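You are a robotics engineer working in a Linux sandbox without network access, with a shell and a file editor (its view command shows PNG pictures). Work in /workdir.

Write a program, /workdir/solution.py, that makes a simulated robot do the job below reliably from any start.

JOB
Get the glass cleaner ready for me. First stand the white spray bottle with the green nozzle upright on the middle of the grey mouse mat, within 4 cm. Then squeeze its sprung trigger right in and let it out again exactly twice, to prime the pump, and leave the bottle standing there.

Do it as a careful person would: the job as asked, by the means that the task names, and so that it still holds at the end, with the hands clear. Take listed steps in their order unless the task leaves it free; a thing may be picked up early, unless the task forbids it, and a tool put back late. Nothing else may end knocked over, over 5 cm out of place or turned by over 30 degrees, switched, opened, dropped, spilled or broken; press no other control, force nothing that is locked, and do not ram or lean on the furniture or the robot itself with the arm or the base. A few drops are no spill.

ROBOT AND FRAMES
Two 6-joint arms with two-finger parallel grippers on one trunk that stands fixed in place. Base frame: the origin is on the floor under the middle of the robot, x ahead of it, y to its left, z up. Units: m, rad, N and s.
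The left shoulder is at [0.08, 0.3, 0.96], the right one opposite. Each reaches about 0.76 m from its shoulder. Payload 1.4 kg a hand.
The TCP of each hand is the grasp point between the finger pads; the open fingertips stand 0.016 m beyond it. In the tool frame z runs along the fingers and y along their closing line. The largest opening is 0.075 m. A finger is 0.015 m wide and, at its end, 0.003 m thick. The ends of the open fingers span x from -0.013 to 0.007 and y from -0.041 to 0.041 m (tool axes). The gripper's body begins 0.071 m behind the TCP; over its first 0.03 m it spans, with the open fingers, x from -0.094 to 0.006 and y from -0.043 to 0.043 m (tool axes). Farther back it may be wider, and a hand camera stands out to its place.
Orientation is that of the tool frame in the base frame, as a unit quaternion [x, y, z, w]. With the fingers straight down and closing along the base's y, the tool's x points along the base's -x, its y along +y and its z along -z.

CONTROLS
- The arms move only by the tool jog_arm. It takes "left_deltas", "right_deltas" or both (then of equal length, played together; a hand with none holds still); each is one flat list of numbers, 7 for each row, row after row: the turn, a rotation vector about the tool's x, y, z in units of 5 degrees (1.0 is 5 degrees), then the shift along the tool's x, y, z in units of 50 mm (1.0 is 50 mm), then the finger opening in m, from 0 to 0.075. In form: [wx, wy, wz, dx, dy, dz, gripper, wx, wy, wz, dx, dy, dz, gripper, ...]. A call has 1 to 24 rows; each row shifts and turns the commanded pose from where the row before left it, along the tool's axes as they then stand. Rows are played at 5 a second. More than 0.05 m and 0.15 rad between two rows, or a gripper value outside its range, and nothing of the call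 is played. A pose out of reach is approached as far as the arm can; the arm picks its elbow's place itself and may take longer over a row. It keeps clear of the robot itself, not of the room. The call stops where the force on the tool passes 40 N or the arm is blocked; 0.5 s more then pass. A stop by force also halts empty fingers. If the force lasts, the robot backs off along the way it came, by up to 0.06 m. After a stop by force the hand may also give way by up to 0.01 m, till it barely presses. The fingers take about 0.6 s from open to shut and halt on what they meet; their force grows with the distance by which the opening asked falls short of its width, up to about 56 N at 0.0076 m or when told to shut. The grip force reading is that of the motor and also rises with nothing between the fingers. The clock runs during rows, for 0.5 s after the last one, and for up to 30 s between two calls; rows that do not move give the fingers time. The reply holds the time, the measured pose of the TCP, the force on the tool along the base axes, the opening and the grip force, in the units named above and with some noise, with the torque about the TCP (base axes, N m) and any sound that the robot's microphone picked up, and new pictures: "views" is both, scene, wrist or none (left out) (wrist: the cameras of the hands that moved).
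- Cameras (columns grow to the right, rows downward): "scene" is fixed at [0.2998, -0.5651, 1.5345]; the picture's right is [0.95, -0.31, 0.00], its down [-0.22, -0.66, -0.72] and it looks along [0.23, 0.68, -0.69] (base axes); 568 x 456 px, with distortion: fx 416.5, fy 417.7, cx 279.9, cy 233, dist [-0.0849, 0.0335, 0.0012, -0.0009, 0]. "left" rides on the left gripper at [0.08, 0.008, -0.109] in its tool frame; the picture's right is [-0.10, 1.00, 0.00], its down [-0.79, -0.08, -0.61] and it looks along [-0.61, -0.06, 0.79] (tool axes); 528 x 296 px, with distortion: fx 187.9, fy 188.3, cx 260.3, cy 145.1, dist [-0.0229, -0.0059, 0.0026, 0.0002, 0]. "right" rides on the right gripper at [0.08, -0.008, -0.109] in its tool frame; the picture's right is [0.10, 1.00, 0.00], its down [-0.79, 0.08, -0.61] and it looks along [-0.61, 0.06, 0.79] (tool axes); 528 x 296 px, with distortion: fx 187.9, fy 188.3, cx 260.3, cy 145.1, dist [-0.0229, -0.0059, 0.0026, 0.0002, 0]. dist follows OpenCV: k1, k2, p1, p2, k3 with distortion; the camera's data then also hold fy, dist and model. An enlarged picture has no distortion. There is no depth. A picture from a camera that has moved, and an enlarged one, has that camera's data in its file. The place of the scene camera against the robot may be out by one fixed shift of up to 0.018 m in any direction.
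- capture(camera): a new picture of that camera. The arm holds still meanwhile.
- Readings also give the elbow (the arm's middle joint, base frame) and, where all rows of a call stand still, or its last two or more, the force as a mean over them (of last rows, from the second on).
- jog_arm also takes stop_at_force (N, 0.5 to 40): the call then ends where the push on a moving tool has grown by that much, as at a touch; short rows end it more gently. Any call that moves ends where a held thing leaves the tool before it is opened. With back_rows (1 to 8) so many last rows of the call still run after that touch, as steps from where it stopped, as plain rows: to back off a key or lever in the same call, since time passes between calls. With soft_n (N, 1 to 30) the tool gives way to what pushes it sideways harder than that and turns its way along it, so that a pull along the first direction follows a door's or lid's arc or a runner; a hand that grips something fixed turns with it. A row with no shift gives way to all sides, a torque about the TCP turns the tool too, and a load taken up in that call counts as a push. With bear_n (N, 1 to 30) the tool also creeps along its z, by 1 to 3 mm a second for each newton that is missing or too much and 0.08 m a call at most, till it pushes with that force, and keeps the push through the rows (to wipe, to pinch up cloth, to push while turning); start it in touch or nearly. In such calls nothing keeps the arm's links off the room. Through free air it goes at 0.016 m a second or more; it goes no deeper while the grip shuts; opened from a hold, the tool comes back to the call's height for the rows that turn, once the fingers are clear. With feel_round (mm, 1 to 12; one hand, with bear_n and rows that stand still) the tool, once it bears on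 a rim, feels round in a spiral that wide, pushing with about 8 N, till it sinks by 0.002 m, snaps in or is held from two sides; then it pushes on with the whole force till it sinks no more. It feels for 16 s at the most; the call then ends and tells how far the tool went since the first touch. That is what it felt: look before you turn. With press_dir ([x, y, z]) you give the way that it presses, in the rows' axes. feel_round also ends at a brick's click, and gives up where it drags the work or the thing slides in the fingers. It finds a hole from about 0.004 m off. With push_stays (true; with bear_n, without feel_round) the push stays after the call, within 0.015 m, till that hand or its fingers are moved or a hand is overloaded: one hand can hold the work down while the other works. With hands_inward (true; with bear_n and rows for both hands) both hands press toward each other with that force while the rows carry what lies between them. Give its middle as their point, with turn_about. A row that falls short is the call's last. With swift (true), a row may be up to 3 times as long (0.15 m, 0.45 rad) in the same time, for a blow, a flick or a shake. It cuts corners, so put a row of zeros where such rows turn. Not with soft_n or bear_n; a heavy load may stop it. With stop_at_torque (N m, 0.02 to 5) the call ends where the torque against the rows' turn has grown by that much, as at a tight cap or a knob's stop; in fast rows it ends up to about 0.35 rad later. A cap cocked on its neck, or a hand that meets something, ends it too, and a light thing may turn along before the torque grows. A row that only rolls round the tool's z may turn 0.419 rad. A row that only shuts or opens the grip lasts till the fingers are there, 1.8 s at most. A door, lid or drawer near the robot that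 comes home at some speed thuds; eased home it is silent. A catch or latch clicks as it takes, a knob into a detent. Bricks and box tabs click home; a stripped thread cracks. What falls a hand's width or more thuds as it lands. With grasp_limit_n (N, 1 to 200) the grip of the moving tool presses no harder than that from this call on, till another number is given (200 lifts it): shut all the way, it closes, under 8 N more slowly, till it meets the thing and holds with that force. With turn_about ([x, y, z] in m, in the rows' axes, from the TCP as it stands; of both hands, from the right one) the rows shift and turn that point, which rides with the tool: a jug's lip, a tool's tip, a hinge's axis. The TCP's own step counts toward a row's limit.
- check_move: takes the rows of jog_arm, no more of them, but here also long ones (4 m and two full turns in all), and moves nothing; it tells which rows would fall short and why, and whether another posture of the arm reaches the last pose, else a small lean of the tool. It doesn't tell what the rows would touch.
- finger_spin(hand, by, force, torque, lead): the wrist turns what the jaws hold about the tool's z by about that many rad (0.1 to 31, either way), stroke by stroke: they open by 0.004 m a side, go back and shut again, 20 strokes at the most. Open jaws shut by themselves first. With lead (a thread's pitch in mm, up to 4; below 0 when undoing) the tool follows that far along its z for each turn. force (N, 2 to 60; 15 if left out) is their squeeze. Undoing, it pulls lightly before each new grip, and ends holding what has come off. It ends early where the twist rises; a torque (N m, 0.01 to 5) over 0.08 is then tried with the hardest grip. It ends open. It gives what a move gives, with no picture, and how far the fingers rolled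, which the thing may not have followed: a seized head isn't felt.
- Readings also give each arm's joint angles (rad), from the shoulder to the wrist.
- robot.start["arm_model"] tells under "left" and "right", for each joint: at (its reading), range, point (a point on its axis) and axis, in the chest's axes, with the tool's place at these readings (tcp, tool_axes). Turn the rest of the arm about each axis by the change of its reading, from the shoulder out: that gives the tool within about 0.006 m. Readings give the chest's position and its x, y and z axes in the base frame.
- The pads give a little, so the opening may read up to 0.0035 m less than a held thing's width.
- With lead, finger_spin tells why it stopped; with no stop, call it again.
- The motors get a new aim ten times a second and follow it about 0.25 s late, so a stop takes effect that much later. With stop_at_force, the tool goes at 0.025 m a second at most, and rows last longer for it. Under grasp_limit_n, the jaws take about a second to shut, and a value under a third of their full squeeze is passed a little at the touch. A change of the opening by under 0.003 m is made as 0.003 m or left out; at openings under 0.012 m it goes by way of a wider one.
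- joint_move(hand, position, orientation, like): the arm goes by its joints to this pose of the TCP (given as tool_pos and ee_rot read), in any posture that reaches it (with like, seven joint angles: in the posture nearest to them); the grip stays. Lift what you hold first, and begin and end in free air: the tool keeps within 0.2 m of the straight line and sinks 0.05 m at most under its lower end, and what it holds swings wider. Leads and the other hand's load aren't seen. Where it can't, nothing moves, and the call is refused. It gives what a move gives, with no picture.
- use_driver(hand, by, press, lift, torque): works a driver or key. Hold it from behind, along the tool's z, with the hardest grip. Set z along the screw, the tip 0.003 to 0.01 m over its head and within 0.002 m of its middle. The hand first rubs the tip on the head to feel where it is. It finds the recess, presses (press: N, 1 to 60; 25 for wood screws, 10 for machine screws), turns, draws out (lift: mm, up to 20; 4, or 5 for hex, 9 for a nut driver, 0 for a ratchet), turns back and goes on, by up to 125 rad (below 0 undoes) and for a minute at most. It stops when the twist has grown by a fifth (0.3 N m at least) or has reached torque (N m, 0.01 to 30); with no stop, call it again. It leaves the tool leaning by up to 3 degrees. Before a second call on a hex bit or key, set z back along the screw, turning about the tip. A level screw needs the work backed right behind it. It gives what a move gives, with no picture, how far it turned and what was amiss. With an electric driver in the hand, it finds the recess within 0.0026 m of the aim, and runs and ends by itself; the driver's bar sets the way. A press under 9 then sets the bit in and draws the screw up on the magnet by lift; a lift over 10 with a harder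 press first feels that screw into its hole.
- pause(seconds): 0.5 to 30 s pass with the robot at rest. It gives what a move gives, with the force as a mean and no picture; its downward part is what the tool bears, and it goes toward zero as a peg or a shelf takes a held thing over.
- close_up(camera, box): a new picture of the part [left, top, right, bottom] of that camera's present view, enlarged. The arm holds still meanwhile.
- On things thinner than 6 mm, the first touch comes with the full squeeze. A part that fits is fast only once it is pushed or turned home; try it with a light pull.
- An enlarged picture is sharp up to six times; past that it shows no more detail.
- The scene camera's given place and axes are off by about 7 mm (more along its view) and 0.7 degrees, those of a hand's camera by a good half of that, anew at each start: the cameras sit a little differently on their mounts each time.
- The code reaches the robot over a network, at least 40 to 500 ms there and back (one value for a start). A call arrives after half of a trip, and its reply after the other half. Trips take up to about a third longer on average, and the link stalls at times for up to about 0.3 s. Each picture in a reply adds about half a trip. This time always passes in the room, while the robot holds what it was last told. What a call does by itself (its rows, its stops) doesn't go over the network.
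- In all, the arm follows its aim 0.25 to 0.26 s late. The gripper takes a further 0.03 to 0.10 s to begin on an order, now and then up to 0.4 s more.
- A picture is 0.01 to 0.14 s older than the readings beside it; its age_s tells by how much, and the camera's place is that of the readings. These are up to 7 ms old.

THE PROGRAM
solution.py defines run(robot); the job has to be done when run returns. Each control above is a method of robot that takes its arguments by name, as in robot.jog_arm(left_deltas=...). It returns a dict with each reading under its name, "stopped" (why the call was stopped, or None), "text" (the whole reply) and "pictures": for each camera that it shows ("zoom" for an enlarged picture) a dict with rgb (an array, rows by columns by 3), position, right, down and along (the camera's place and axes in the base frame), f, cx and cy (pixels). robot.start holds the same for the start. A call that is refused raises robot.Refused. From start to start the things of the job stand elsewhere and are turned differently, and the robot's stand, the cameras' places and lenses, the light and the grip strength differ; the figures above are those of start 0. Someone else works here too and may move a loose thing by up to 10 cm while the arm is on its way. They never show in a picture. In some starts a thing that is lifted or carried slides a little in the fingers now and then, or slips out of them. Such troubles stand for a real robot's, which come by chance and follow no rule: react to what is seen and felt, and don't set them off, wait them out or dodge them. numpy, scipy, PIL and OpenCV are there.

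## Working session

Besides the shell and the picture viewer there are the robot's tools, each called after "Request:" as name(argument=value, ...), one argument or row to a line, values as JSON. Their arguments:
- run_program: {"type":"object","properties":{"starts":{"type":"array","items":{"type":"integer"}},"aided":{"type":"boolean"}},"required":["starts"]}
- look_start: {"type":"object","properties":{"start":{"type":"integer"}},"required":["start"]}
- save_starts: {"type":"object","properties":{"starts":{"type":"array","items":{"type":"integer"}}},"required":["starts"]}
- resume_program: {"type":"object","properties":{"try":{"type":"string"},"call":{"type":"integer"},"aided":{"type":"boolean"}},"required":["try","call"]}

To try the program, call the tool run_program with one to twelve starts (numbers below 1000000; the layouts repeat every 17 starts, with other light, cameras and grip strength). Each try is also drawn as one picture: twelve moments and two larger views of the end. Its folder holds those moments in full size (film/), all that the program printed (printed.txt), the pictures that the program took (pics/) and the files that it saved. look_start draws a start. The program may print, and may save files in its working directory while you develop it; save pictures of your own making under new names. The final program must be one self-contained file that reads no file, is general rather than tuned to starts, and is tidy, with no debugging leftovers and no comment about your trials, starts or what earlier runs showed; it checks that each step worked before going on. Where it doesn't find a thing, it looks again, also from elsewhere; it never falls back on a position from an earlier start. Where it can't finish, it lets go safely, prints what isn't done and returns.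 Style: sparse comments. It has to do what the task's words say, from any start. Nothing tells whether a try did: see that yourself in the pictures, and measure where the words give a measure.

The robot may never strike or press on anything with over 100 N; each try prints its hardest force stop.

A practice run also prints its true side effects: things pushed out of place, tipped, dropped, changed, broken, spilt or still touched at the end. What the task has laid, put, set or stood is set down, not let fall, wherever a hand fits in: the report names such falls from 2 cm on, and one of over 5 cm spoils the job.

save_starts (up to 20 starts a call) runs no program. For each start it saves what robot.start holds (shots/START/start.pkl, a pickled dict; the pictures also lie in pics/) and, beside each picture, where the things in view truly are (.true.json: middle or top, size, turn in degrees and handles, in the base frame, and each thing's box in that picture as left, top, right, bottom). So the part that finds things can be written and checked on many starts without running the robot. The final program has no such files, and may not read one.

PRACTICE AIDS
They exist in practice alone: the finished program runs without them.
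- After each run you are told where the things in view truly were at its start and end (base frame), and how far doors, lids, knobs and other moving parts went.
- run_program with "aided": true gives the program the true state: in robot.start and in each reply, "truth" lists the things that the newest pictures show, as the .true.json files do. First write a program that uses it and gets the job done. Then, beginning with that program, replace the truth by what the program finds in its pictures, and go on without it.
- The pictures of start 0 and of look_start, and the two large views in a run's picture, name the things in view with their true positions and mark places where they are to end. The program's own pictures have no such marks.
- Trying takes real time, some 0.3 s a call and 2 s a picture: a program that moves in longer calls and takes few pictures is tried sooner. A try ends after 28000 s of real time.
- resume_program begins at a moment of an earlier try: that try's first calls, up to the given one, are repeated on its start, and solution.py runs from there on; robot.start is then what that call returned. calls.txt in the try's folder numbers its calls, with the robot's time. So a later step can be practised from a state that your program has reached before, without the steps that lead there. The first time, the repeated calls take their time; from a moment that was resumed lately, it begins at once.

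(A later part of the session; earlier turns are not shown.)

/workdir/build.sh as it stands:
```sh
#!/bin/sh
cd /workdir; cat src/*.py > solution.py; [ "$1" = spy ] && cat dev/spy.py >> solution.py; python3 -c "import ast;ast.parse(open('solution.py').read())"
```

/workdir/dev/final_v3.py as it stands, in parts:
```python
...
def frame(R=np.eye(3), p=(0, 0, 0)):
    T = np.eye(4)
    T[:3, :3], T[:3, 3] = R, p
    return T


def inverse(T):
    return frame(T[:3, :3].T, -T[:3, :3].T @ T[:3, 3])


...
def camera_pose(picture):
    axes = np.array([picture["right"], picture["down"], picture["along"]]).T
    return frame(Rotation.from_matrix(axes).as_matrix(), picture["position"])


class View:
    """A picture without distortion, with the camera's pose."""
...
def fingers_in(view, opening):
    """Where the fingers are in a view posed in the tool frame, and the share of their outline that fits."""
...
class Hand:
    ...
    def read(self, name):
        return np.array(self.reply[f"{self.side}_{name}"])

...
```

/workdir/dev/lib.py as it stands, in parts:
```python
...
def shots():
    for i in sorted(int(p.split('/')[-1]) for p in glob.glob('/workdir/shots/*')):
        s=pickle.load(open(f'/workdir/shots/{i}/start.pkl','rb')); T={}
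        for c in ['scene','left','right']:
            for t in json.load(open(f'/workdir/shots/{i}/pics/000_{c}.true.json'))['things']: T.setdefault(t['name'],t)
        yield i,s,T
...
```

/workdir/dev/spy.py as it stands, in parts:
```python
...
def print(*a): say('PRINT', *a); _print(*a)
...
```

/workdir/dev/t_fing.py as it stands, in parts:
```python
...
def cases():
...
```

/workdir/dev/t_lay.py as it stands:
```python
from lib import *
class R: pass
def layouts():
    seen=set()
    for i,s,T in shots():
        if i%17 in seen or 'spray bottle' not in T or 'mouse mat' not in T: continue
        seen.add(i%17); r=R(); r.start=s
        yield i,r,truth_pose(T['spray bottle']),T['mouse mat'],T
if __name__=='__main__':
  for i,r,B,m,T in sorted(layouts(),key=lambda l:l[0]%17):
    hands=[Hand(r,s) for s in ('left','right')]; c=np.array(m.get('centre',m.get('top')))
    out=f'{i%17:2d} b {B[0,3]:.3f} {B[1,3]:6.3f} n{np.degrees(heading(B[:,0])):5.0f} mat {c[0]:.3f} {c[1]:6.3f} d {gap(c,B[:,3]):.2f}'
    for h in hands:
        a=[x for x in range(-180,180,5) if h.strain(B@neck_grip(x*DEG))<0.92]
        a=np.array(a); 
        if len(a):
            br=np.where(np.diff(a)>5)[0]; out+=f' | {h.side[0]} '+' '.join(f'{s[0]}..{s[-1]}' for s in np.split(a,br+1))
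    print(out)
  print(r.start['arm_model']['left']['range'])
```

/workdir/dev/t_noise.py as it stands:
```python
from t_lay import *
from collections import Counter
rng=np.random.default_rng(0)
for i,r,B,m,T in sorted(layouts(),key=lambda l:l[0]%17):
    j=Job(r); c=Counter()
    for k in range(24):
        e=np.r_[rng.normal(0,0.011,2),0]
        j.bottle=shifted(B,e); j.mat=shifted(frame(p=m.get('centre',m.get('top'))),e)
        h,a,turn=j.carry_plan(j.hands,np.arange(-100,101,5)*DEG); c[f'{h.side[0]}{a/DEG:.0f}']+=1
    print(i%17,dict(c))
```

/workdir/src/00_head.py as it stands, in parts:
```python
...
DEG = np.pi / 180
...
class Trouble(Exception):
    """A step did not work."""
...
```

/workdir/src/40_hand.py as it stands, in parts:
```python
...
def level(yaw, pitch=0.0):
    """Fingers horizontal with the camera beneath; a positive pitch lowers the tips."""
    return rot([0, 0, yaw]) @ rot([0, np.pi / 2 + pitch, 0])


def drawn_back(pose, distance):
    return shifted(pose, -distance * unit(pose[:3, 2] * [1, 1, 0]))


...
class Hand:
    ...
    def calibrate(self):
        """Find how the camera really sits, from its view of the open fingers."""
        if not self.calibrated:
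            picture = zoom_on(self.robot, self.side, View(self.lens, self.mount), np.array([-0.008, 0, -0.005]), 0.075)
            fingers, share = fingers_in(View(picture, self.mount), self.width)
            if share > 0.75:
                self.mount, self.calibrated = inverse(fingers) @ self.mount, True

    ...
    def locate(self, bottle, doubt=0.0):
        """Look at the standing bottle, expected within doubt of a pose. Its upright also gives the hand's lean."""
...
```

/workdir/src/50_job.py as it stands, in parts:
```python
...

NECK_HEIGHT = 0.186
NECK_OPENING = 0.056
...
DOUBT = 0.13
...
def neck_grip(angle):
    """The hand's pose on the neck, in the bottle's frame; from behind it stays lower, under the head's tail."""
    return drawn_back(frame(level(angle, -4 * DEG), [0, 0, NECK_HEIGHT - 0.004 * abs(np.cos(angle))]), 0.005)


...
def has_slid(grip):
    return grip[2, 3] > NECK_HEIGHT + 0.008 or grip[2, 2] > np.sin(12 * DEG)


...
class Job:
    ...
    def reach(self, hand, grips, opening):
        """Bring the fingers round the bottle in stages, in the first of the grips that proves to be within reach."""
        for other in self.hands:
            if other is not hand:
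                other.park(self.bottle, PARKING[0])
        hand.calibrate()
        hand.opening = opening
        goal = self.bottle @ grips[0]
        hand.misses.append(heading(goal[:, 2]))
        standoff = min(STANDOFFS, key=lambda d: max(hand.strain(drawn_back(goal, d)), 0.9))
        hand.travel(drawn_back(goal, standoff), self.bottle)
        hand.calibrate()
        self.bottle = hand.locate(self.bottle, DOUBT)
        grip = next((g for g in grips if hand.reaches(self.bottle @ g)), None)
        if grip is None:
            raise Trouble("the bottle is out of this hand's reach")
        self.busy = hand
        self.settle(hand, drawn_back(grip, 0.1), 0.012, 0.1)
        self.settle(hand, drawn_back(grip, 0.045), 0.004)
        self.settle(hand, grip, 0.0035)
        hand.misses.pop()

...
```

Request:
save_starts(
  starts=[500,501,502,503,504,505,506,507,508,509,510,511,512,513,514,515,516,517,518,519],
)

```text
shots/500: start.pkl, pics/000_scene.true.json, pics/000_right.true.json, pics/000_left.true.json
shots/501: start.pkl, pics/000_scene.true.json, pics/000_right.true.json, pics/000_left.true.json
shots/502: start.pkl, pics/000_scene.true.json, pics/000_right.true.json, pics/000_left.true.json
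shots/503: start.pkl, pics/000_scene.true.json, pics/000_right.true.json, pics/000_left.true.json
shots/504: start.pkl, pics/000_scene.true.json, pics/000_right.true.json, pics/000_left.true.json
shots/505: start.pkl, pics/000_scene.true.json, pics/000_right.true.json, pics/000_left.true.json
shots/506: start.pkl, pics/000_scene.true.json, pics/000_right.true.json, pics/000_left.true.json
shots/507: start.pkl, pics/000_scene.true.json, pics/000_right.true.json, pics/000_left.true.json
shots/508: start.pkl, pics/000_scene.true.json, pics/000_right.true.json, pics/000_left.true.json
shots/509: start.pkl, pics/000_scene.true.json, pics/000_right.true.json, pics/000_left.true.json
shots/510: start.pkl, pics/000_scene.true.json, pics/000_right.true.json, pics/000_left.true.json
shots/511: start.pkl, pics/000_scene.true.json, pics/000_right.true.json, pics/000_left.true.json
shots/512: start.pkl, pics/000_scene.true.json, pics/000_right.true.json, pics/000_left.true.json
shots/513: start.pkl, pics/000_scene.true.json, pics/000_right.true.json, pics/000_left.true.json
shots/514: start.pkl, pics/000_scene.true.json, pics/000_right.true.json, pics/000_left.true.json
shots/515: start.pkl, pics/000_scene.true.json, pics/000_right.true.json, pics/000_left.true.json
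shots/516: start.pkl, pics/000_scene.true.json, pics/000_right.true.json, pics/000_left.true.json
shots/517: start.pkl, pics/000_scene.true.json, pics/000_right.true.json, pics/000_left.true.json
shots/518: start.pkl, pics/000_scene.true.json, pics/000_right.true.json, pics/000_left.true.json
shots/519: start.pkl, pics/000_scene.true.json, pics/000_right.true.json, pics/000_left.true.json
```

```bash
cd /workdir/dev; cat > t_fing2.py <<'EOF'
from t_fing import *
old={}; exec(open('final_v3.py').read(),old)
R=[]
for i,s,T in shots():
    for side in ('left','right'):
        pic=s['pictures'][side]; pose=frame(Rotation.from_quat(s[side+'_ee_rot']).as_matrix(),s[side+'_tool_pos']); m=inverse(pose)@camera_pose(pic)
        v=View(pic,m); w=s[side+'_grip_width']
        A,a=old['fingers_in'](v,w); B,b=fingers_in(v,w); R.append(np.r_[B[:3,3]*1000,a,b])
        if min(a,b)<0.8 or np.linalg.norm((A-B)[:3,3])>0.002: print(i,side,f'old {a:.2f}',A[:3,3]*1000,f'new {b:.2f}',B[:3,3]*1000)
R=np.array(R); print(len(R),R.mean(0),R.std(0),np.abs(R).max(0),R.min(0))
for name,pic,m,w in cases():
    if name.split()[0] in('041_start3400','033_start7','027_start21'):
        B,b=fingers_in(View(pic,m),w); print(name,b,B[:3,3]*1000)
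EOF
python3 t_fing2.py
```

```text
7 right old 0.75 [ 7.718 -2.031 -3.116] new 0.93 [ 8.726 -1.497 -6.002]
9 right old 0.64 [ 5.659 -4.935  2.361] new 0.96 [ 6.926 -3.558 -5.177]
27 right old 0.58 [ 0.318 -0.997 -1.972] new 0.90 [  6.358   1.405 -11.423]
39 right old 0.65 [-0.184  5.819  6.196] new 0.91 [-3.329  4.747 13.413]
503 left old 0.54 [6.885 1.854 0.806] new 0.99 [ 8.018  0.416 -7.557]
154 [ 1.16  -0.523  0.064  0.944  0.955] [3.321 2.721 3.947 0.073 0.043] [10.328  8.051 13.413  0.999  0.999] [ -7.888  -6.372 -11.423   0.537   0.803]
027_start21 #4 left 0.9803091186129005 [-7.897 -1.392  8.608]
027_start21 #8 right 0.995414850416872 [2.029 0.883 4.128]
033_start7 #4 right 0.9636615409689926 [ 9.835 -1.462 -7.229]
041_start3400 #4 left 0.964157167492125 [11.325  5.922 -9.717]
041_start3400 #7 left 0.9806045491315257 [ 11.658   6.498 -10.908]
```

```bash
cd /workdir; python3 - <<'EOF'
p='src/50_job.py'; s=open(p).read()
s=s.replace('''        hand.calibrate()
        self.bottle = hand.locate(self.bottle, DOUBT)
        grip = next(''','''        hand.calibrate()
        if not hand.calibrated:
            raise Trouble(f"the {hand.side} camera does not make out its fingers")
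        self.bottle = hand.locate(self.bottle, DOUBT)
        grip = next(''')
s=s.replace('''    return drawn_back(frame(level(angle, -4 * DEG), [0, 0, NECK_HEIGHT - 0.004 * abs(np.cos(angle))]), 0.005)
''','''    behind = abs(np.cos(angle))
    return drawn_back(frame(level(angle, -4 * DEG), [0, 0, NECK_HEIGHT - 0.003 * behind]), 0.002 + 0.003 * behind)
''')
s=s.replace("NECK_HEIGHT = 0.186","NECK_HEIGHT = 0.185")
s=s.replace("grip[2, 3] > NECK_HEIGHT + 0.008","grip[2, 3] > NECK_HEIGHT + 0.009")
open(p,'w').write(s)
EOF
./build.sh spy; cd dev; python3 t_noise.py
```

```text
0 {'l65': 14, 'r90': 4, 'l75': 3, 'l70': 2, 'l55': 1}
1 {'r65': 24}
2 {'r45': 14, 'r65': 5, 'r40': 3, 'r50': 2}
3 {'r-40': 22, 'r-45': 2}
4 {'r90': 24}
5 {'r85': 18, 'r80': 3, 'r75': 3}
6 {'r-80': 11, 'r-85': 10, 'r-90': 3}
7 {'r75': 16, 'r70': 8}
8 {'r-80': 20, 'r-75': 4}
9 {'r95': 21, 'r100': 3}
10 {'l-90': 1, 'r-75': 4, 'r-85': 14, 'r-80': 4, 'l-95': 1}
11 {'r100': 15, 'r95': 7, 'r90': 2}
12 {'r75': 24}
13 {'r40': 10, 'r45': 14}
14 {'r-40': 15, 'r-45': 6, 'r-50': 2, 'r-65': 1}
15 {'r-70': 11, 'r-65': 5, 'r-75': 8}
16 {'r65': 24}
```

Request:
run_program(
  starts=[3400,2009,27,39,503,75],
  aided=true,
)

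```text
start 3400: the program ran to its end; ended at 128 s after 52 calls; force stops 0; side effects: none; picture: runs/043_start3400/film.png
truly, at the start (base frame, m): spray bottle middle [0.736, 0.059, 0.935], turned 117.0 degrees; mouse mat middle [0.511, 0.288, 0.802], turned -109.0 degrees; spray bottle trigger middle [0.753, 0.026, 1.025], turned to -0.0 degrees (shut 0.0, open 20.0); yellow order book cover middle [0.651, 0.251, 0.63], turned to -0.0 degrees (shut 0.0, open 185.0); mobile phone middle [0.75, 0.258, 0.805], turned -115.0 degrees; yellow order book middle [0.647, 0.25, 0.625], turned -6.0 degrees; dial middle [0.78, 0.49, 0.848], turned to 0.0 degrees (shut 0.0, open 355.0); timer middle [0.78, 0.49, 0.817], turned -100.0 degrees
truly, at the end (base frame, m): spray bottle middle [0.509, 0.279, 0.938], turned 135.0 degrees; mouse mat middle [0.511, 0.288, 0.802], turned -109.0 degrees; spray bottle trigger middle [0.535, 0.253, 1.029], turned to -0.0 degrees (shut 0.0, open 20.0)
truly, parts that move: spray bottle trigger turns from 0 (shut) to 20 (open) degrees: -0 at the start, -0 to 20 on the way, -0 at the end; yellow order book cover turns from 0 (shut) to 185 (open) degrees: -0 at the start, -0 to -0 on the way, -0 at the end; dial turns from 0 (shut) to 355 (open) degrees: 0 at the start, 0 to 0 on the way, 0 at the end; tablet cover turns from 0 (shut) to 180 (open) degrees: -0 at the start, -0 to -0 on the way, -0 at the end; red hardback notebook cover turns from 0 (shut) to 185 (open) degrees: -0 at the start, -0 to -0 on the way, -0 at the end; lilac notebook cover turns from 0 (shut) to 180 (open) degrees: 0 at the start, 0 to 0 on the way, 0 at the end; white notebook cover turns from 0 (shut) to 180 (open) degrees: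 0 at the start, 0 to 0 on the way, 0 at the end; maroon notebook cover turns from 0 (shut) to 180 (open) degrees: 0 at the start, 0 to 0 on the way, 0 at the end
Done: the bottle stands on the middle of the mat and its pump is primed.

start 2009: the program ran to its end; ended at 186 s after 76 calls; force stops 0; side effects: none; picture: runs/043_start2009/film.png
truly, at the start (base frame, m): spray bottle middle [0.692, -0.116, 0.935], turned -150.0 degrees; mouse mat middle [0.498, 0.096, 0.802], turned 105.0 degrees; spray bottle trigger middle [0.724, -0.097, 1.025], turned to -0.0 degrees (shut 0.0, open 20.0); dial middle [0.78, 0.34, 0.848], turned to 0.0 degrees (shut 0.0, open 355.0); timer middle [0.78, 0.34, 0.817], turned -100.0 degrees; mobile phone middle [0.75, 0.108, 0.805], turned -115.0 degrees; yellow order book cover middle [0.651, 0.101, 0.63], turned to -0.0 degrees (shut 0.0, open 185.0); yellow order book middle [0.647, 0.1, 0.625], turned -6.0 degrees
truly, at the end (base frame, m): spray bottle middle [0.492, 0.094, 0.938], turned -56.0 degrees; mouse mat middle [0.498, 0.096, 0.802], turned 105.0 degrees; spray bottle trigger middle [0.472, 0.124, 1.029], turned to -0.0 degrees (shut 0.0, open 20.0)
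truly, parts that move: spray bottle trigger turns from 0 (shut) to 20 (open) degrees: -0 at the start, -0 to 20 on the way, -0 at the end; dial turns from 0 (shut) to 355 (open) degrees: 0 at the start, 0 to 0 on the way, 0 at the end; yellow order book cover turns from 0 (shut) to 185 (open) degrees: -0 at the start, -0 to -0 on the way, -0 at the end; red hardback notebook cover turns from 0 (shut) to 185 (open) degrees: -0 at the start, -0 to -0 on the way, -0 at the end; maroon notebook cover turns from 0 (shut) to 180 (open) degrees: 0 at the start, 0 to 0 on the way, 0 at the end; white notebook cover turns from 0 (shut) to 180 (open) degrees: 0 at the start, 0 to 0 on the way, 0 at the end; lilac notebook cover turns from 0 (shut) to 180 (open) degrees: 0 at the start, 0 to 0 on the way, 0 at the end; tablet cover turns from 0 (shut) to 180 (open) degrees: -0 at the start, -0 to -0 on the way, -0 at the end
Done: the bottle stands on the middle of the mat and its pump is primed.

start 27: the program ran to its end; ended at 101 s after 46 calls; force stops 0; side effects: none; picture: runs/043_start27/film.png
truly, at the start (base frame, m): spray bottle middle [0.677, -0.077, 0.935], turned -103.0 degrees; mouse mat middle [0.554, 0.207, 0.802], turned 90.0 degrees; spray bottle trigger middle [0.685, -0.041, 1.025], turned to -0.0 degrees (shut 0.0, open 20.0); yellow order book cover middle [0.701, 0.151, 0.63], turned to -0.0 degrees (shut 0.0, open 185.0); yellow order book middle [0.697, 0.15, 0.625], turned -6.0 degrees; mobile phone middle [0.8, 0.158, 0.805], turned -115.0 degrees; dial middle [0.83, 0.39, 0.848], turned to 0.0 degrees (shut 0.0, open 355.0); timer middle [0.83, 0.39, 0.817], turned -100.0 degrees
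truly, at the end (base frame, m): spray bottle middle [0.547, 0.2, 0.938], turned -111.0 degrees; mouse mat middle [0.554, 0.207, 0.802], turned 90.0 degrees; spray bottle trigger middle [0.56, 0.234, 1.029], turned to -0.0 degrees (shut 0.0, open 20.0)
truly, parts that move: spray bottle trigger turns from 0 (shut) to 20 (open) degrees: -0 at the start, -0 to 20 on the way, -0 at the end; yellow order book cover turns from 0 (shut) to 185 (open) degrees: -0 at the start, -0 to -0 on the way, -0 at the end; dial turns from 0 (shut) to 355 (open) degrees: 0 at the start, 0 to 0 on the way, 0 at the end; red hardback notebook cover turns from 0 (shut) to 185 (open) degrees: -0 at the start, -0 to -0 on the way, -0 at the end; maroon notebook cover turns from 0 (shut) to 180 (open) degrees: 0 at the start, 0 to 0 on the way, 0 at the end; white notebook cover turns from 0 (shut) to 180 (open) degrees: 0 at the start, 0 to 0 on the way, 0 at the end; lilac notebook cover turns from 0 (shut) to 180 (open) degrees: 0 at the start, 0 to 0 on the way, 0 at the end; tablet cover turns from 0 (shut) to 180 (open) degrees: -0 at the start, -0 to -0 on the way, -0 at the end
Done: the bottle stands on the middle of the mat and its pump is primed.

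start 39: the program ran to its end; ended at 125 s after 49 calls; force stops 0; side effects: none; picture: runs/043_start39/film.png
truly, at the start (base frame, m): spray bottle middle [0.692, -0.049, 0.935], turned 144.0 degrees; mouse mat middle [0.491, 0.174, 0.802], turned -107.0 degrees; spray bottle trigger middle [0.722, -0.071, 1.025], turned to -0.0 degrees (shut 0.0, open 20.0); mobile phone middle [0.75, 0.158, 0.805], turned -115.0 degrees; yellow order book cover middle [0.651, 0.151, 0.63], turned to -0.0 degrees (shut 0.0, open 185.0); yellow order book middle [0.647, 0.15, 0.625], turned -6.0 degrees; dial middle [0.78, 0.39, 0.848], turned to 0.0 degrees (shut 0.0, open 355.0); timer middle [0.78, 0.39, 0.817], turned -100.0 degrees
truly, at the end (base frame, m): spray bottle middle [0.494, 0.17, 0.938], turned 120.0 degrees; mouse mat middle [0.491, 0.174, 0.802], turned -107.0 degrees; spray bottle trigger middle [0.512, 0.138, 1.029], turned to -0.0 degrees (shut 0.0, open 20.0); keyboard middle [0.65, 0.715, 0.813], turned -88.0 degrees
truly, parts that move: spray bottle trigger turns from 0 (shut) to 20 (open) degrees: -0 at the start, -0 to 20 on the way, -0 at the end; yellow order book cover turns from 0 (shut) to 185 (open) degrees: -0 at the start, -0 to -0 on the way, -0 at the end; dial turns from 0 (shut) to 355 (open) degrees: 0 at the start, 0 to 0 on the way, 0 at the end; red hardback notebook cover turns from 0 (shut) to 185 (open) degrees: -0 at the start, -0 to -0 on the way, -0 at the end; lilac notebook cover turns from 0 (shut) to 180 (open) degrees: 0 at the start, 0 to 0 on the way, 0 at the end; white notebook cover turns from 0 (shut) to 180 (open) degrees: 0 at the start, 0 to 0 on the way, 0 at the end; red diary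 cover turns from 0 (shut) to 185 (open) degrees: -0 at the start, -0 to -0 on the way, -0 at the end; pink exercise book cover turns from 0 (shut) to 185 (open) degrees: -0 at the start, -0 to -0 on the way, -0 at the end
Done: the bottle stands on the middle of the mat and its pump is primed.

start 503: the program ran to its end; ended at 210 s after 76 calls; force stops 0; side effects: none; picture: runs/043_start503/film.png
truly, at the start (base frame, m): spray bottle middle [0.677, -0.077, 0.935], turned -103.0 degrees; mouse mat middle [0.554, 0.207, 0.802], turned 90.0 degrees; spray bottle trigger middle [0.685, -0.041, 1.025], turned to -0.0 degrees (shut 0.0, open 20.0); yellow order book cover middle [0.701, 0.151, 0.63], turned to -0.0 degrees (shut 0.0, open 185.0); yellow order book middle [0.697, 0.15, 0.625], turned -6.0 degrees; mobile phone middle [0.8, 0.158, 0.805], turned -115.0 degrees; dial middle [0.83, 0.39, 0.848], turned to 0.0 degrees (shut 0.0, open 355.0); timer middle [0.83, 0.39, 0.817], turned -100.0 degrees
truly, at the end (base frame, m): spray bottle middle [0.544, 0.21, 0.938], turned -42.0 degrees; mouse mat middle [0.554, 0.207, 0.802], turned 90.0 degrees; spray bottle trigger middle [0.516, 0.234, 1.029], turned to -0.0 degrees (shut 0.0, open 20.0)
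truly, parts that move: spray bottle trigger turns from 0 (shut) to 20 (open) degrees: -0 at the start, -0 to 20 on the way, -0 at the end; yellow order book cover turns from 0 (shut) to 185 (open) degrees: -0 at the start, -0 to -0 on the way, -0 at the end; dial turns from 0 (shut) to 355 (open) degrees: 0 at the start, 0 to 0 on the way, 0 at the end; red hardback notebook cover turns from 0 (shut) to 185 (open) degrees: -0 at the start, -0 to -0 on the way, -0 at the end; black hardback notebook cover turns from 0 (shut) to 185 (open) degrees: -0 at the start, -0 to -0 on the way, -0 at the end; pink exercise book cover turns from 0 (shut) to 185 (open) degrees: -0 at the start, -0 to -0 on the way, -0 at the end; red diary cover turns from 0 (shut) to 185 (open) degrees: -0 at the start, -0 to -0 on the way, -0 at the end; lilac notebook cover turns from 0 (shut) to 180 (open) degrees: 0 at the start, 0 to 0 on the way, 0 at the end
Done: the bottle stands on the middle of the mat and its pump is primed.

start 75: the program ran to its end; ended at 300 s after 102 calls; force stops 0; side effects: none; picture: runs/043_start75/film.png
truly, at the start (base frame, m): spray bottle middle [0.711, -0.118, 0.935], turned 155.0 degrees; mouse mat middle [0.496, 0.113, 0.802], turned 144.0 degrees; spray bottle trigger middle [0.745, -0.133, 1.025], turned to -0.0 degrees (shut 0.0, open 20.0); dial middle [0.78, 0.34, 0.848], turned to 0.0 degrees (shut 0.0, open 355.0); timer middle [0.78, 0.34, 0.817], turned -100.0 degrees; mobile phone middle [0.75, 0.108, 0.805], turned -115.0 degrees; yellow order book cover middle [0.651, 0.101, 0.63], turned to -0.0 degrees (shut 0.0, open 185.0); yellow order book middle [0.647, 0.1, 0.625], turned -6.0 degrees
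truly, at the end (base frame, m): spray bottle middle [0.489, 0.108, 0.938], turned 108.0 degrees; mouse mat middle [0.496, 0.113, 0.802], turned 144.0 degrees; spray bottle trigger middle [0.5, 0.073, 1.029], turned to -0.0 degrees (shut 0.0, open 20.0); keyboard middle [0.65, 0.665, 0.813], turned -88.0 degrees
truly, parts that move: spray bottle trigger turns from 0 (shut) to 20 (open) degrees: -0 at the start, -0 to 20 on the way, -0 at the end; dial turns from 0 (shut) to 355 (open) degrees: 0 at the start, 0 to 0 on the way, 0 at the end; yellow order book cover turns from 0 (shut) to 185 (open) degrees: -0 at the start, -0 to -0 on the way, -0 at the end; red hardback notebook cover turns from 0 (shut) to 185 (open) degrees: -0 at the start, -0 to -0 on the way, -0 at the end; maroon notebook cover turns from 0 (shut) to 180 (open) degrees: 0 at the start, 0 to 0 on the way, 0 at the end; lilac notebook cover turns from 0 (shut) to 180 (open) degrees: 0 at the start, 0 to 0 on the way, 0 at the end; white notebook cover turns from 0 (shut) to 180 (open) degrees: 0 at the start, 0 to 0 on the way, 0 at the end; tablet cover turns from 0 (shut) to 180 (open) degrees: -0 at the start, -0 to -0 on the way, -0 at the end
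Done: the bottle stands on the middle of the mat and its pump is primed.
```

```bash
cd /workdir; for s in 3400 2009 27 39 503 75; do echo == $s; grep -E "fingers|plan|slid|PRINT|way|afar|n24.*w[23]|w[23].*n2 |n2 .*w[23]" runs/043_start$s/spy.txt | cut -c1-120; done
```

```text
== 3400
  afar 0.85 [726.2  50.5 803. ] -64
plan left grip 65 turn 20 from [726.2  50.5 803. ] -64
  fingers 0.97 [10.   6.9 -9.4]
  afar 0.76 [732.4  56.8 803. ] -64
  way [-223.2  225.2   -0. ]
plan left grip 65 turn 20 from [729.2  60.4 826.7] -62
#15 t37 l n2 p [ 723.7   60.4 1005.3] F [-7.   3.5  0.6] w30.3/0 f56   
  slid 0.74 hand [  2.8   0.2 182.6] yaw 64.8 pitch -2.9 roll 0.1
#18 t46 l n24 p [ 505.4  287.8 1006.7] F [0.3 0.  0.1] w30.3/0 f55   
  slid 0.75 hand [  2.3   0.2 181.8] yaw 65.0 pitch -6.5 roll -0.4
  slid 0.77 hand [  2.3   0.1 181.9] yaw 65.2 pitch -8.5 roll -0.4
  slid 0.78 hand [  2.3   0.1 182. ] yaw 65.1 pitch -7.5 roll -0.1
  afar 0.86 [506.3 274.9 803. ] -45
  way [ 2.6  7.4 -0. ]
#27 t69 l n24 p [ 312.8  538.3 1265.4] F [1.1 1.8 6. ] w39.2/39 f0   
  afar 0.90 [506.2 275.3 803. ] -45
  fingers 0.97 [2.1 0.6 0. ]
  afar 0.46 [579.7 306.  803. ] 88
  way [ 2.5  7.  -0. ]
  afar 0.89 [504.5 272.7 803. ] -47
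PRINT Done: the bottle stands on the middle of the mat and its pump is primed.
== 2009
  afar 0.88 [ 695.  -113.5  803. ] 31
plan right grip -40 turn 60 from [ 695.  -113.5  803. ] 31
  fingers 1.00 [ 3.7 -1.2 -6.5]
  afar 0.86 [ 694.6 -113.7  803. ] 30
  way [-193.5  206.5   -0. ]
plan right grip -39 turn 70 from [ 694.4 -117.1  802. ] 27
#15 t36 r n2 p [ 691.4 -115.8  982.4] F [-4.7 -0.7  2.2] w30.6/0 f59   
  slid 0.70 hand [  2.5  -0.1 180.8] yaw -38.7 pitch -4.4 roll 0.6
  slid 0.73 hand [  2.9  -0.3 180.2] yaw -39.0 pitch -4.3 roll 0.6
#19 t46 r n2 p [ 695.5 -118.8  982.6] F [-8.1 -2.3  0.8] w30.6/0 f59   
  slid 0.73 hand [  3.1  -0.2 180. ] yaw -39.0 pitch -4.4 roll 0.6
#23 t61 r n24 p [ 299.1 -612.5 1041.4] F [ 3.  -2.3 -0.4] w38.9/39 f0   
  afar 0.86 [ 696.6 -111.8  803. ] 69
plan right grip -80 turn 50 from [ 696.6 -111.8  803. ] 69
  afar 0.86 [ 696.7 -111.8  803. ] 69
  way [-195.6  204.6   -0. ]
plan right grip -80 turn 50 from [ 693.  -118.8  801.5] 68
#36 t87 r n2 p [ 693.3 -118.8  987.3] F [-5.6 -2.   1.3] w31.7/0 f59   
  slid 0.70 hand [  0.4  -0.1 184.9] yaw -79.8 pitch -3.8 roll 0.1
#39 t96 r n24 p [501.1  83.5 999.7] F [-1.7 -3.4  1.4] w32.0/0 f59   
  slid 0.72 hand [ -0.8  -0.1 189.6] yaw -80.8 pitch -7.7 roll 0.6
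  slid 0.72 hand [ -1.2   0.1 190.1] yaw -80.4 pitch -7.8 roll 0.3
  afar 0.90 [489.1  71.5 803. ] 120
  way [11.2 22.8 -0. ]
#45 t112 r n24 p [ 506.7  100.5 1000.3] F [-1.9 -1.2  1. ] w32.0/0 f59   
  slid 0.71 hand [ -1.2  -0.  189.7] yaw -80.5 pitch -8.4 roll 0.5
  slid 0.73 hand [ -1.3   0.  189.7] yaw -80.5 pitch -8.9 roll 0.4
  afar 0.89 [497.5  90.3 803. ] 120
  way [ 5.   3.7 -0. ]
#52 t134 r n24 p [ 376.  -545.8 1037.6] F [ 1.5 -0.6  0.5] w39.2/39 f0   
  afar 0.91 [498.7  90.1 803. ] 122
  afar 0.91 [498.5  90.  803. ] 122
  way [ 1.8  4.7 -0. ]
  afar 0.92 [496.9  89.3 803. ] 125
PRINT Done: the bottle stands on the middle of the mat and its pump is primed.
== 27
  afar 0.86 [669.1 -51.1 803. ] 77
plan left grip -90 turn -10 from [669.1 -51.1 803. ] 77
  fingers 0.98 [-2.6 -4.5  3. ]
  afar 0.80 [669.1 -50.2 803. ] 76
  way [-123.   275.3   -0. ]
plan left grip -90 turn -10 from [676.3 -79.5 809.3] 77
#15 t34 l n2 p [675.3 -79.6 994.6] F [-6.9  5.   1.6] w31.4/0 f51   
  slid 0.72 hand [  1.8   0.3 184.2] yaw -89.4 pitch -3.9 roll -0.0
#18 t44 l n24 p [557.4 194.5 996. ] F [-2.4 -0.5  0.8] w31.0/0 f51   
  slid 0.71 hand [  1.3   0.8 184.1] yaw -90.7 pitch -5.1 roll 0.9
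  slid 0.71 hand [  1.2   0.7 183.9] yaw -90.1 pitch -5.6 roll 1.0
  afar 0.75 [540.2 214.3 803. ] 66
  way [ 5.9 10.6 -0. ]
  afar 0.84 [540.3 215.1 803. ] 67
  afar 0.84 [540.1 215.  803. ] 67
  way [ 5.8  9.9 -0. ]
  afar 0.84 [538.7 216.5 803. ] 69
PRINT Done: the bottle stands on the middle of the mat and its pump is primed.
== 39
  afar 0.85 [682.2 -52.4 803. ] -36
plan right grip 85 turn -20 from [682.2 -52.4 803. ] -36
  fingers 1.00 [-3.7  5.1 13.9]
  afar 0.58 [678.7 -56.5 803. ] -35
  way [-197.1  224.6    0. ]
plan right grip 84 turn -20 from [677.5 -43.2 821.5] -36
#14 t32 r n2 p [ 677.7  -44.2 1007.9] F [-6.  -1.6  1. ] w32.1/0 f60   
  slid 0.69 hand [  1.6  -0.7 186.2] yaw 84.8 pitch -2.7 roll -0.3
#17 t41 r n24 p [ 485.4  184.7 1016.4] F [ 0.7  1.5 -1.4] w32.1/0 f60   
  slid 0.66 hand [  1.3  -0.5 185.7] yaw 84.6 pitch -4.4 roll -0.2
  slid 0.65 hand [  0.9  -0.4 185.7] yaw 83.6 pitch -4.7 roll -0.2
  afar 0.84 [488.8 172.7 803. ] -58
  way [-3.5 -0.3  0. ]
#24 t68 r n24 p [ 497.3 -284.4 1026.1] F [ 3.6  2.3 -0.4] w39.0/39 f0   
#25 t74 r n24 p [ 275.4 -610.6 1033.5] F [-3.7  5.5 -1.5] w39.0/39 f0   
#26 t75 r n2 p [ 275.1 -611.  1033.2] F [ 1.3  0.9 -0.3] w39.0/39 f0   
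  afar 0.90 [487.4 171.6 803. ] -58
  afar 0.73 [487.3 170.8 803. ] -58
  way [-2.1  1.7  0. ]
  afar 0.90 [486.6 169.7 803. ] -60
PRINT Done: the bottle stands on the middle of the mat and its pump is primed.
== 503
  afar 0.76 [666.1 -69.3 803. ] 77
plan right grip -85 turn 50 from [666.1 -69.3 803. ] 77
  fingers 0.98 [ 0.3  8.4 -0.2]
  afar 0.69 [666.5 -69.  803. ] 77
  way [-120.8  286.5   -0. ]
plan right grip -85 turn 50 from [667.5 -80.1 820.3] 77
#15 t42 r n2 p [ 665.8  -79.6 1004.7] F [-4.4 -2.1  0.4] w31.0/0 f51   
  slid 0.73 hand [  2.5  -0.3 183.2] yaw -84.0 pitch -2.8 roll 0.2
#18 t52 r n24 p [ 553.8  205.9 1018.4] F [-3.4 -4.4  0.2] w29.8/0 f51   
  slid 0.81 hand [  3.1  -1.1 184.4] yaw -84.0 pitch -14.8 roll -0.5
  slid 0.79 hand [  3.2  -0.8 184.1] yaw -84.8 pitch -18.1 roll -0.4
  slid 0.80 hand [  2.9  -0.7 184.2] yaw -83.9 pitch -17.8 roll -0.6
  afar 0.89 [533.6 194.  803. ] 125
  way [12.2 23.5 -0. ]
#27 t79 r n24 p [ 485.1 -447.1 1036.1] F [ 5.1 -1.5 -1.1] w39.4/39 f0   
  afar 0.91 [532.7 192.7 803. ] 125
plan right grip -90 turn 10 from [532.7 192.7 803. ] 125
  afar 0.69 [529.1 185.1 803. ] 125
  way [15.4 32.7  0. ]
plan right grip -90 turn 10 from [528.  178.5 829.2] 126
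#40 t113 r n2 p [ 527.1  177.9 1016.5] F [-2.6 -1.9  1. ] w32.3/0 f51   
  slid 0.78 hand [  1.4  -0.4 185.9] yaw -90.2 pitch -3.5 roll 0.2
#43 t123 r n24 p [ 545.9  214.8 1021.1] F [0.4 1.1 1.2] w32.2/0 f50   
  slid 0.77 hand [ -1.5  -0.4 187.5] yaw -88.5 pitch -4.6 roll 0.1
  slid 0.75 hand [ -1.7  -0.5 187.2] yaw -88.6 pitch -5.7 roll 0.2
  afar 0.57 [490.4  66.8 803. ] -149
  way [ 6.8  0.3 -0. ]
#50 t145 r n24 p [ 509.8 -420.1 1032. ] F [ 5.9 -0.6 -1. ] w39.2/39 f0   
  afar 0.92 [538.2 217.9 803. ] 136
  afar 0.68 [542.8 224.2 803. ] 136
  way [ 2.8 -6.4 -0. ]
  afar 0.92 [537.9 218.7 803. ] 139
PRINT Done: the bottle stands on the middle of the mat and its pump is primed.
== 75
  afar 0.92 [ 723.3 -115.2  803. ] -25
plan right grip 70 turn -20 from [ 723.3 -115.2  803. ] -25
  fingers 0.93 [ 5.9 -1.5 -0.5]
  afar 0.90 [ 723.3 -115.   803. ] -25
  way [-206.2  231.9   -0. ]
plan right grip 70 turn -20 from [ 709.6 -110.8  811.7] -27
#14 t31 r n2 p [ 708.8 -112.7  991.7] F [-3.2 -1.5  0.5] w30.7/0 f52   
  slid 0.75 hand [  1.1  -0.3 181.8] yaw 69.9 pitch -3.9 roll 0.5
#17 t39 r n24 p [ 507.5  121.6 1022.9] F [0.1 0.6 3.3] w33.5/0 f52   
  slid 0.58 hand [  3.4  -0.6 208.7] yaw 101.0 pitch -18.3 roll -5.2
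  slid 0.63 hand [  3.5  -0.3 208. ] yaw 101.1 pitch -19.8 roll -3.4
#21 t66 r n2 p [ 461.8  130.4 1022.8] F [-0.5  0.4  1.2] w33.0/0 f52   
  slid 0.62 hand [  3.5  -0.2 207.8] yaw 100.8 pitch -19.8 roll -3.2
  afar 0.89 [490.2 126.8 803. ] -78
  way [ 25.7 -11.7  -0. ]
#26 t96 r n24 p [ 448.5 -380.5 1033.2] F [1.  0.  1.1] w39.3/39 f0   
  afar 0.90 [489.8 127.5 803. ] -79
plan right grip 100 turn 20 from [489.8 127.5 803. ] -79
  afar 0.91 [489.6 127.3 803. ] -79
  way [ 26.2 -12.2  -0. ]
plan right grip 99 turn 20 from [467.4 129.4 814.9] -78
#39 t126 r n2 p [464.2 129.  997.6] F [-2.6 -3.   1.6] w31.7/0 f52   
  slid 0.68 hand [  2.6  -0.3 183.7] yaw 98.0 pitch -3.4 roll 1.5
#42 t134 r n24 p [ 493.6  119.  1021.4] F [-1.1 -0.8  2.2] w33.0/0 f52   
  slid 0.61 hand [  0.6  -1.  205.2] yaw 110.0 pitch -14.5 roll -4.2
  slid 0.61 hand [  0.7  -0.7 204.9] yaw 110.6 pitch -14.5 roll -4.2
  afar 0.88 [477.1 112.5 803. ] -68
  way [38.9  2.9 -0. ]
#49 t170 r n24 p [ 379.1 -537.3 1036.5] F [ 3.7 -1.3 -1. ] w39.3/39 f0   
  afar 0.87 [477.1 112.7 803. ] -68
plan right grip 90 turn 10 from [477.1 112.7 803. ] -68
  afar 0.77 [476.9 112.6 803. ] -68
  way [39.2  2.8 -0. ]
plan right grip 89 turn 0 from [453.  113.1 812.9] -66
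#62 t198 r n2 p [452.2 113.1 997.6] F [-2.9 -3.   1.8] w31.7/0 f51   
  slid 0.66 hand [ -0.5  -0.6 186.6] yaw 91.4 pitch -4.0 roll 0.7
#65 t206 r n24 p [492.  113.6 999.5] F [-1.3 -0.7 -0.1] w29.9/0 f51   
  slid 0.72 hand [  3.4  -0.2 183.7] yaw 90.3 pitch -10.3 roll 0.2
  slid 0.75 hand [  3.5  -0.3 184.2] yaw 91.0 pitch -10.6 roll 0.7
  afar 0.91 [493.3 104.  803. ] -69
  way [22.7 11.2 -0. ]
#71 t220 r n24 p [493.7 116.8 999. ] F [-3.7 -3.   1.8] w29.9/0 f50   
  slid 0.76 hand [  3.3  -0.3 184.4] yaw 91.2 pitch -11.1 roll 0.6
  slid 0.75 hand [  3.2  -0.3 184.5] yaw 91.0 pitch -11.4 roll 0.7
  afar 0.90 [511.5 115.5 803. ] -69
  way [ 2.1 -3.5 -0. ]
#78 t241 r n24 p [ 452.9 -389.9 1024. ] F [ 5.4  1.1 -0.2] w39.5/39 f0   
  afar 0.90 [511.8 115.9 803. ] -69
  afar 0.77 [511.7 116.  803. ] -69
  way [ 2.  -3.9 -0. ]
  afar 0.91 [511.5 110.2 803. ] -72
PRINT Done: the bottle stands on the middle of the mat and its pump is primed.
```

```bash
cd /workdir; ./build.sh; cp solution.py dev/final_v4.py; diff dev/final_v3.py solution.py; awk 'length>125' solution.py; python3 -m pyflakes solution.py 2>&1 | head
```

```text
520,521c520,523
<     points, normals, _, _ = finger_edges(view, np.eye(4), opening)
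<     pixels, tips = view.project(points), np.array([0, 0, 0.01])
---
>     def outline(pose):
>         return finger_edges(view, pose, opening)
> 
>     tips = np.array([0, 0, 0.01])
524c526
<     ticks = np.arange(-12, 12.1, 0.6) * MM * scale
---
>     ticks = np.arange(-18, 18.1, 0.75) * MM * scale
526,528d527
<     outside, inside = (sample(light, pixels + shifts + s * MM * scale * normals) for s in (1, -1))
<     shift = shifts[np.tanh(4 * (outside - inside)).mean(1).argmax(), 0]
<     pose = frame(p=view.pose[:3, :2] @ shift / scale)
530,531c529,539
<     spread = np.array([0.004] * 3 + [0.4 * DEG] * 3)
<     return fit_edges(view, lambda T: finger_edges(view, T, opening), pose, np.eye(4), view.eye, spread, reaches)
---
>     spread = np.array([0.006] * 3 + [0.4 * DEG] * 3)
>     fits = []
>     for farther in np.arange(-16, 17, 4) * MM:
>         pose = frame(p=farther * unit(tips - view.eye))
>         points, normals, _, _ = outline(pose)
>         pixels = view.project(apply(pose, points)) + shifts
>         outside, inside = (sample(light, pixels + s * MM * scale * normals) for s in (1, -1))
>         shift = shifts[np.tanh(4 * (outside - inside)).mean(1).argmax(), 0]
>         pose = shifted(pose, view.pose[:3, :2] @ shift / scale)
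>         fits.append(fit_edges(view, outline, pose, np.eye(4), view.eye, spread, reaches))
>     return max(fits, key=lambda fit: fit[1])
812c820
< NECK_HEIGHT = 0.186
---
> NECK_HEIGHT = 0.185
825c833,834
<     return drawn_back(frame(level(angle, -4 * DEG), [0, 0, NECK_HEIGHT - 0.004 * abs(np.cos(angle))]), 0.005)
---
>     behind = abs(np.cos(angle))
>     return drawn_back(frame(level(angle, -4 * DEG), [0, 0, NECK_HEIGHT - 0.003 * behind]), 0.002 + 0.003 * behind)
834c843
<     return grip[2, 3] > NECK_HEIGHT + 0.008 or grip[2, 2] > np.sin(12 * DEG)
---
>     return grip[2, 3] > NECK_HEIGHT + 0.009 or grip[2, 2] > np.sin(12 * DEG)
955a965,966
>         if not hand.calibrated:
>             raise Trouble(f"the {hand.side} camera does not make out its fingers")
python3.13: No module named pyflakes
```

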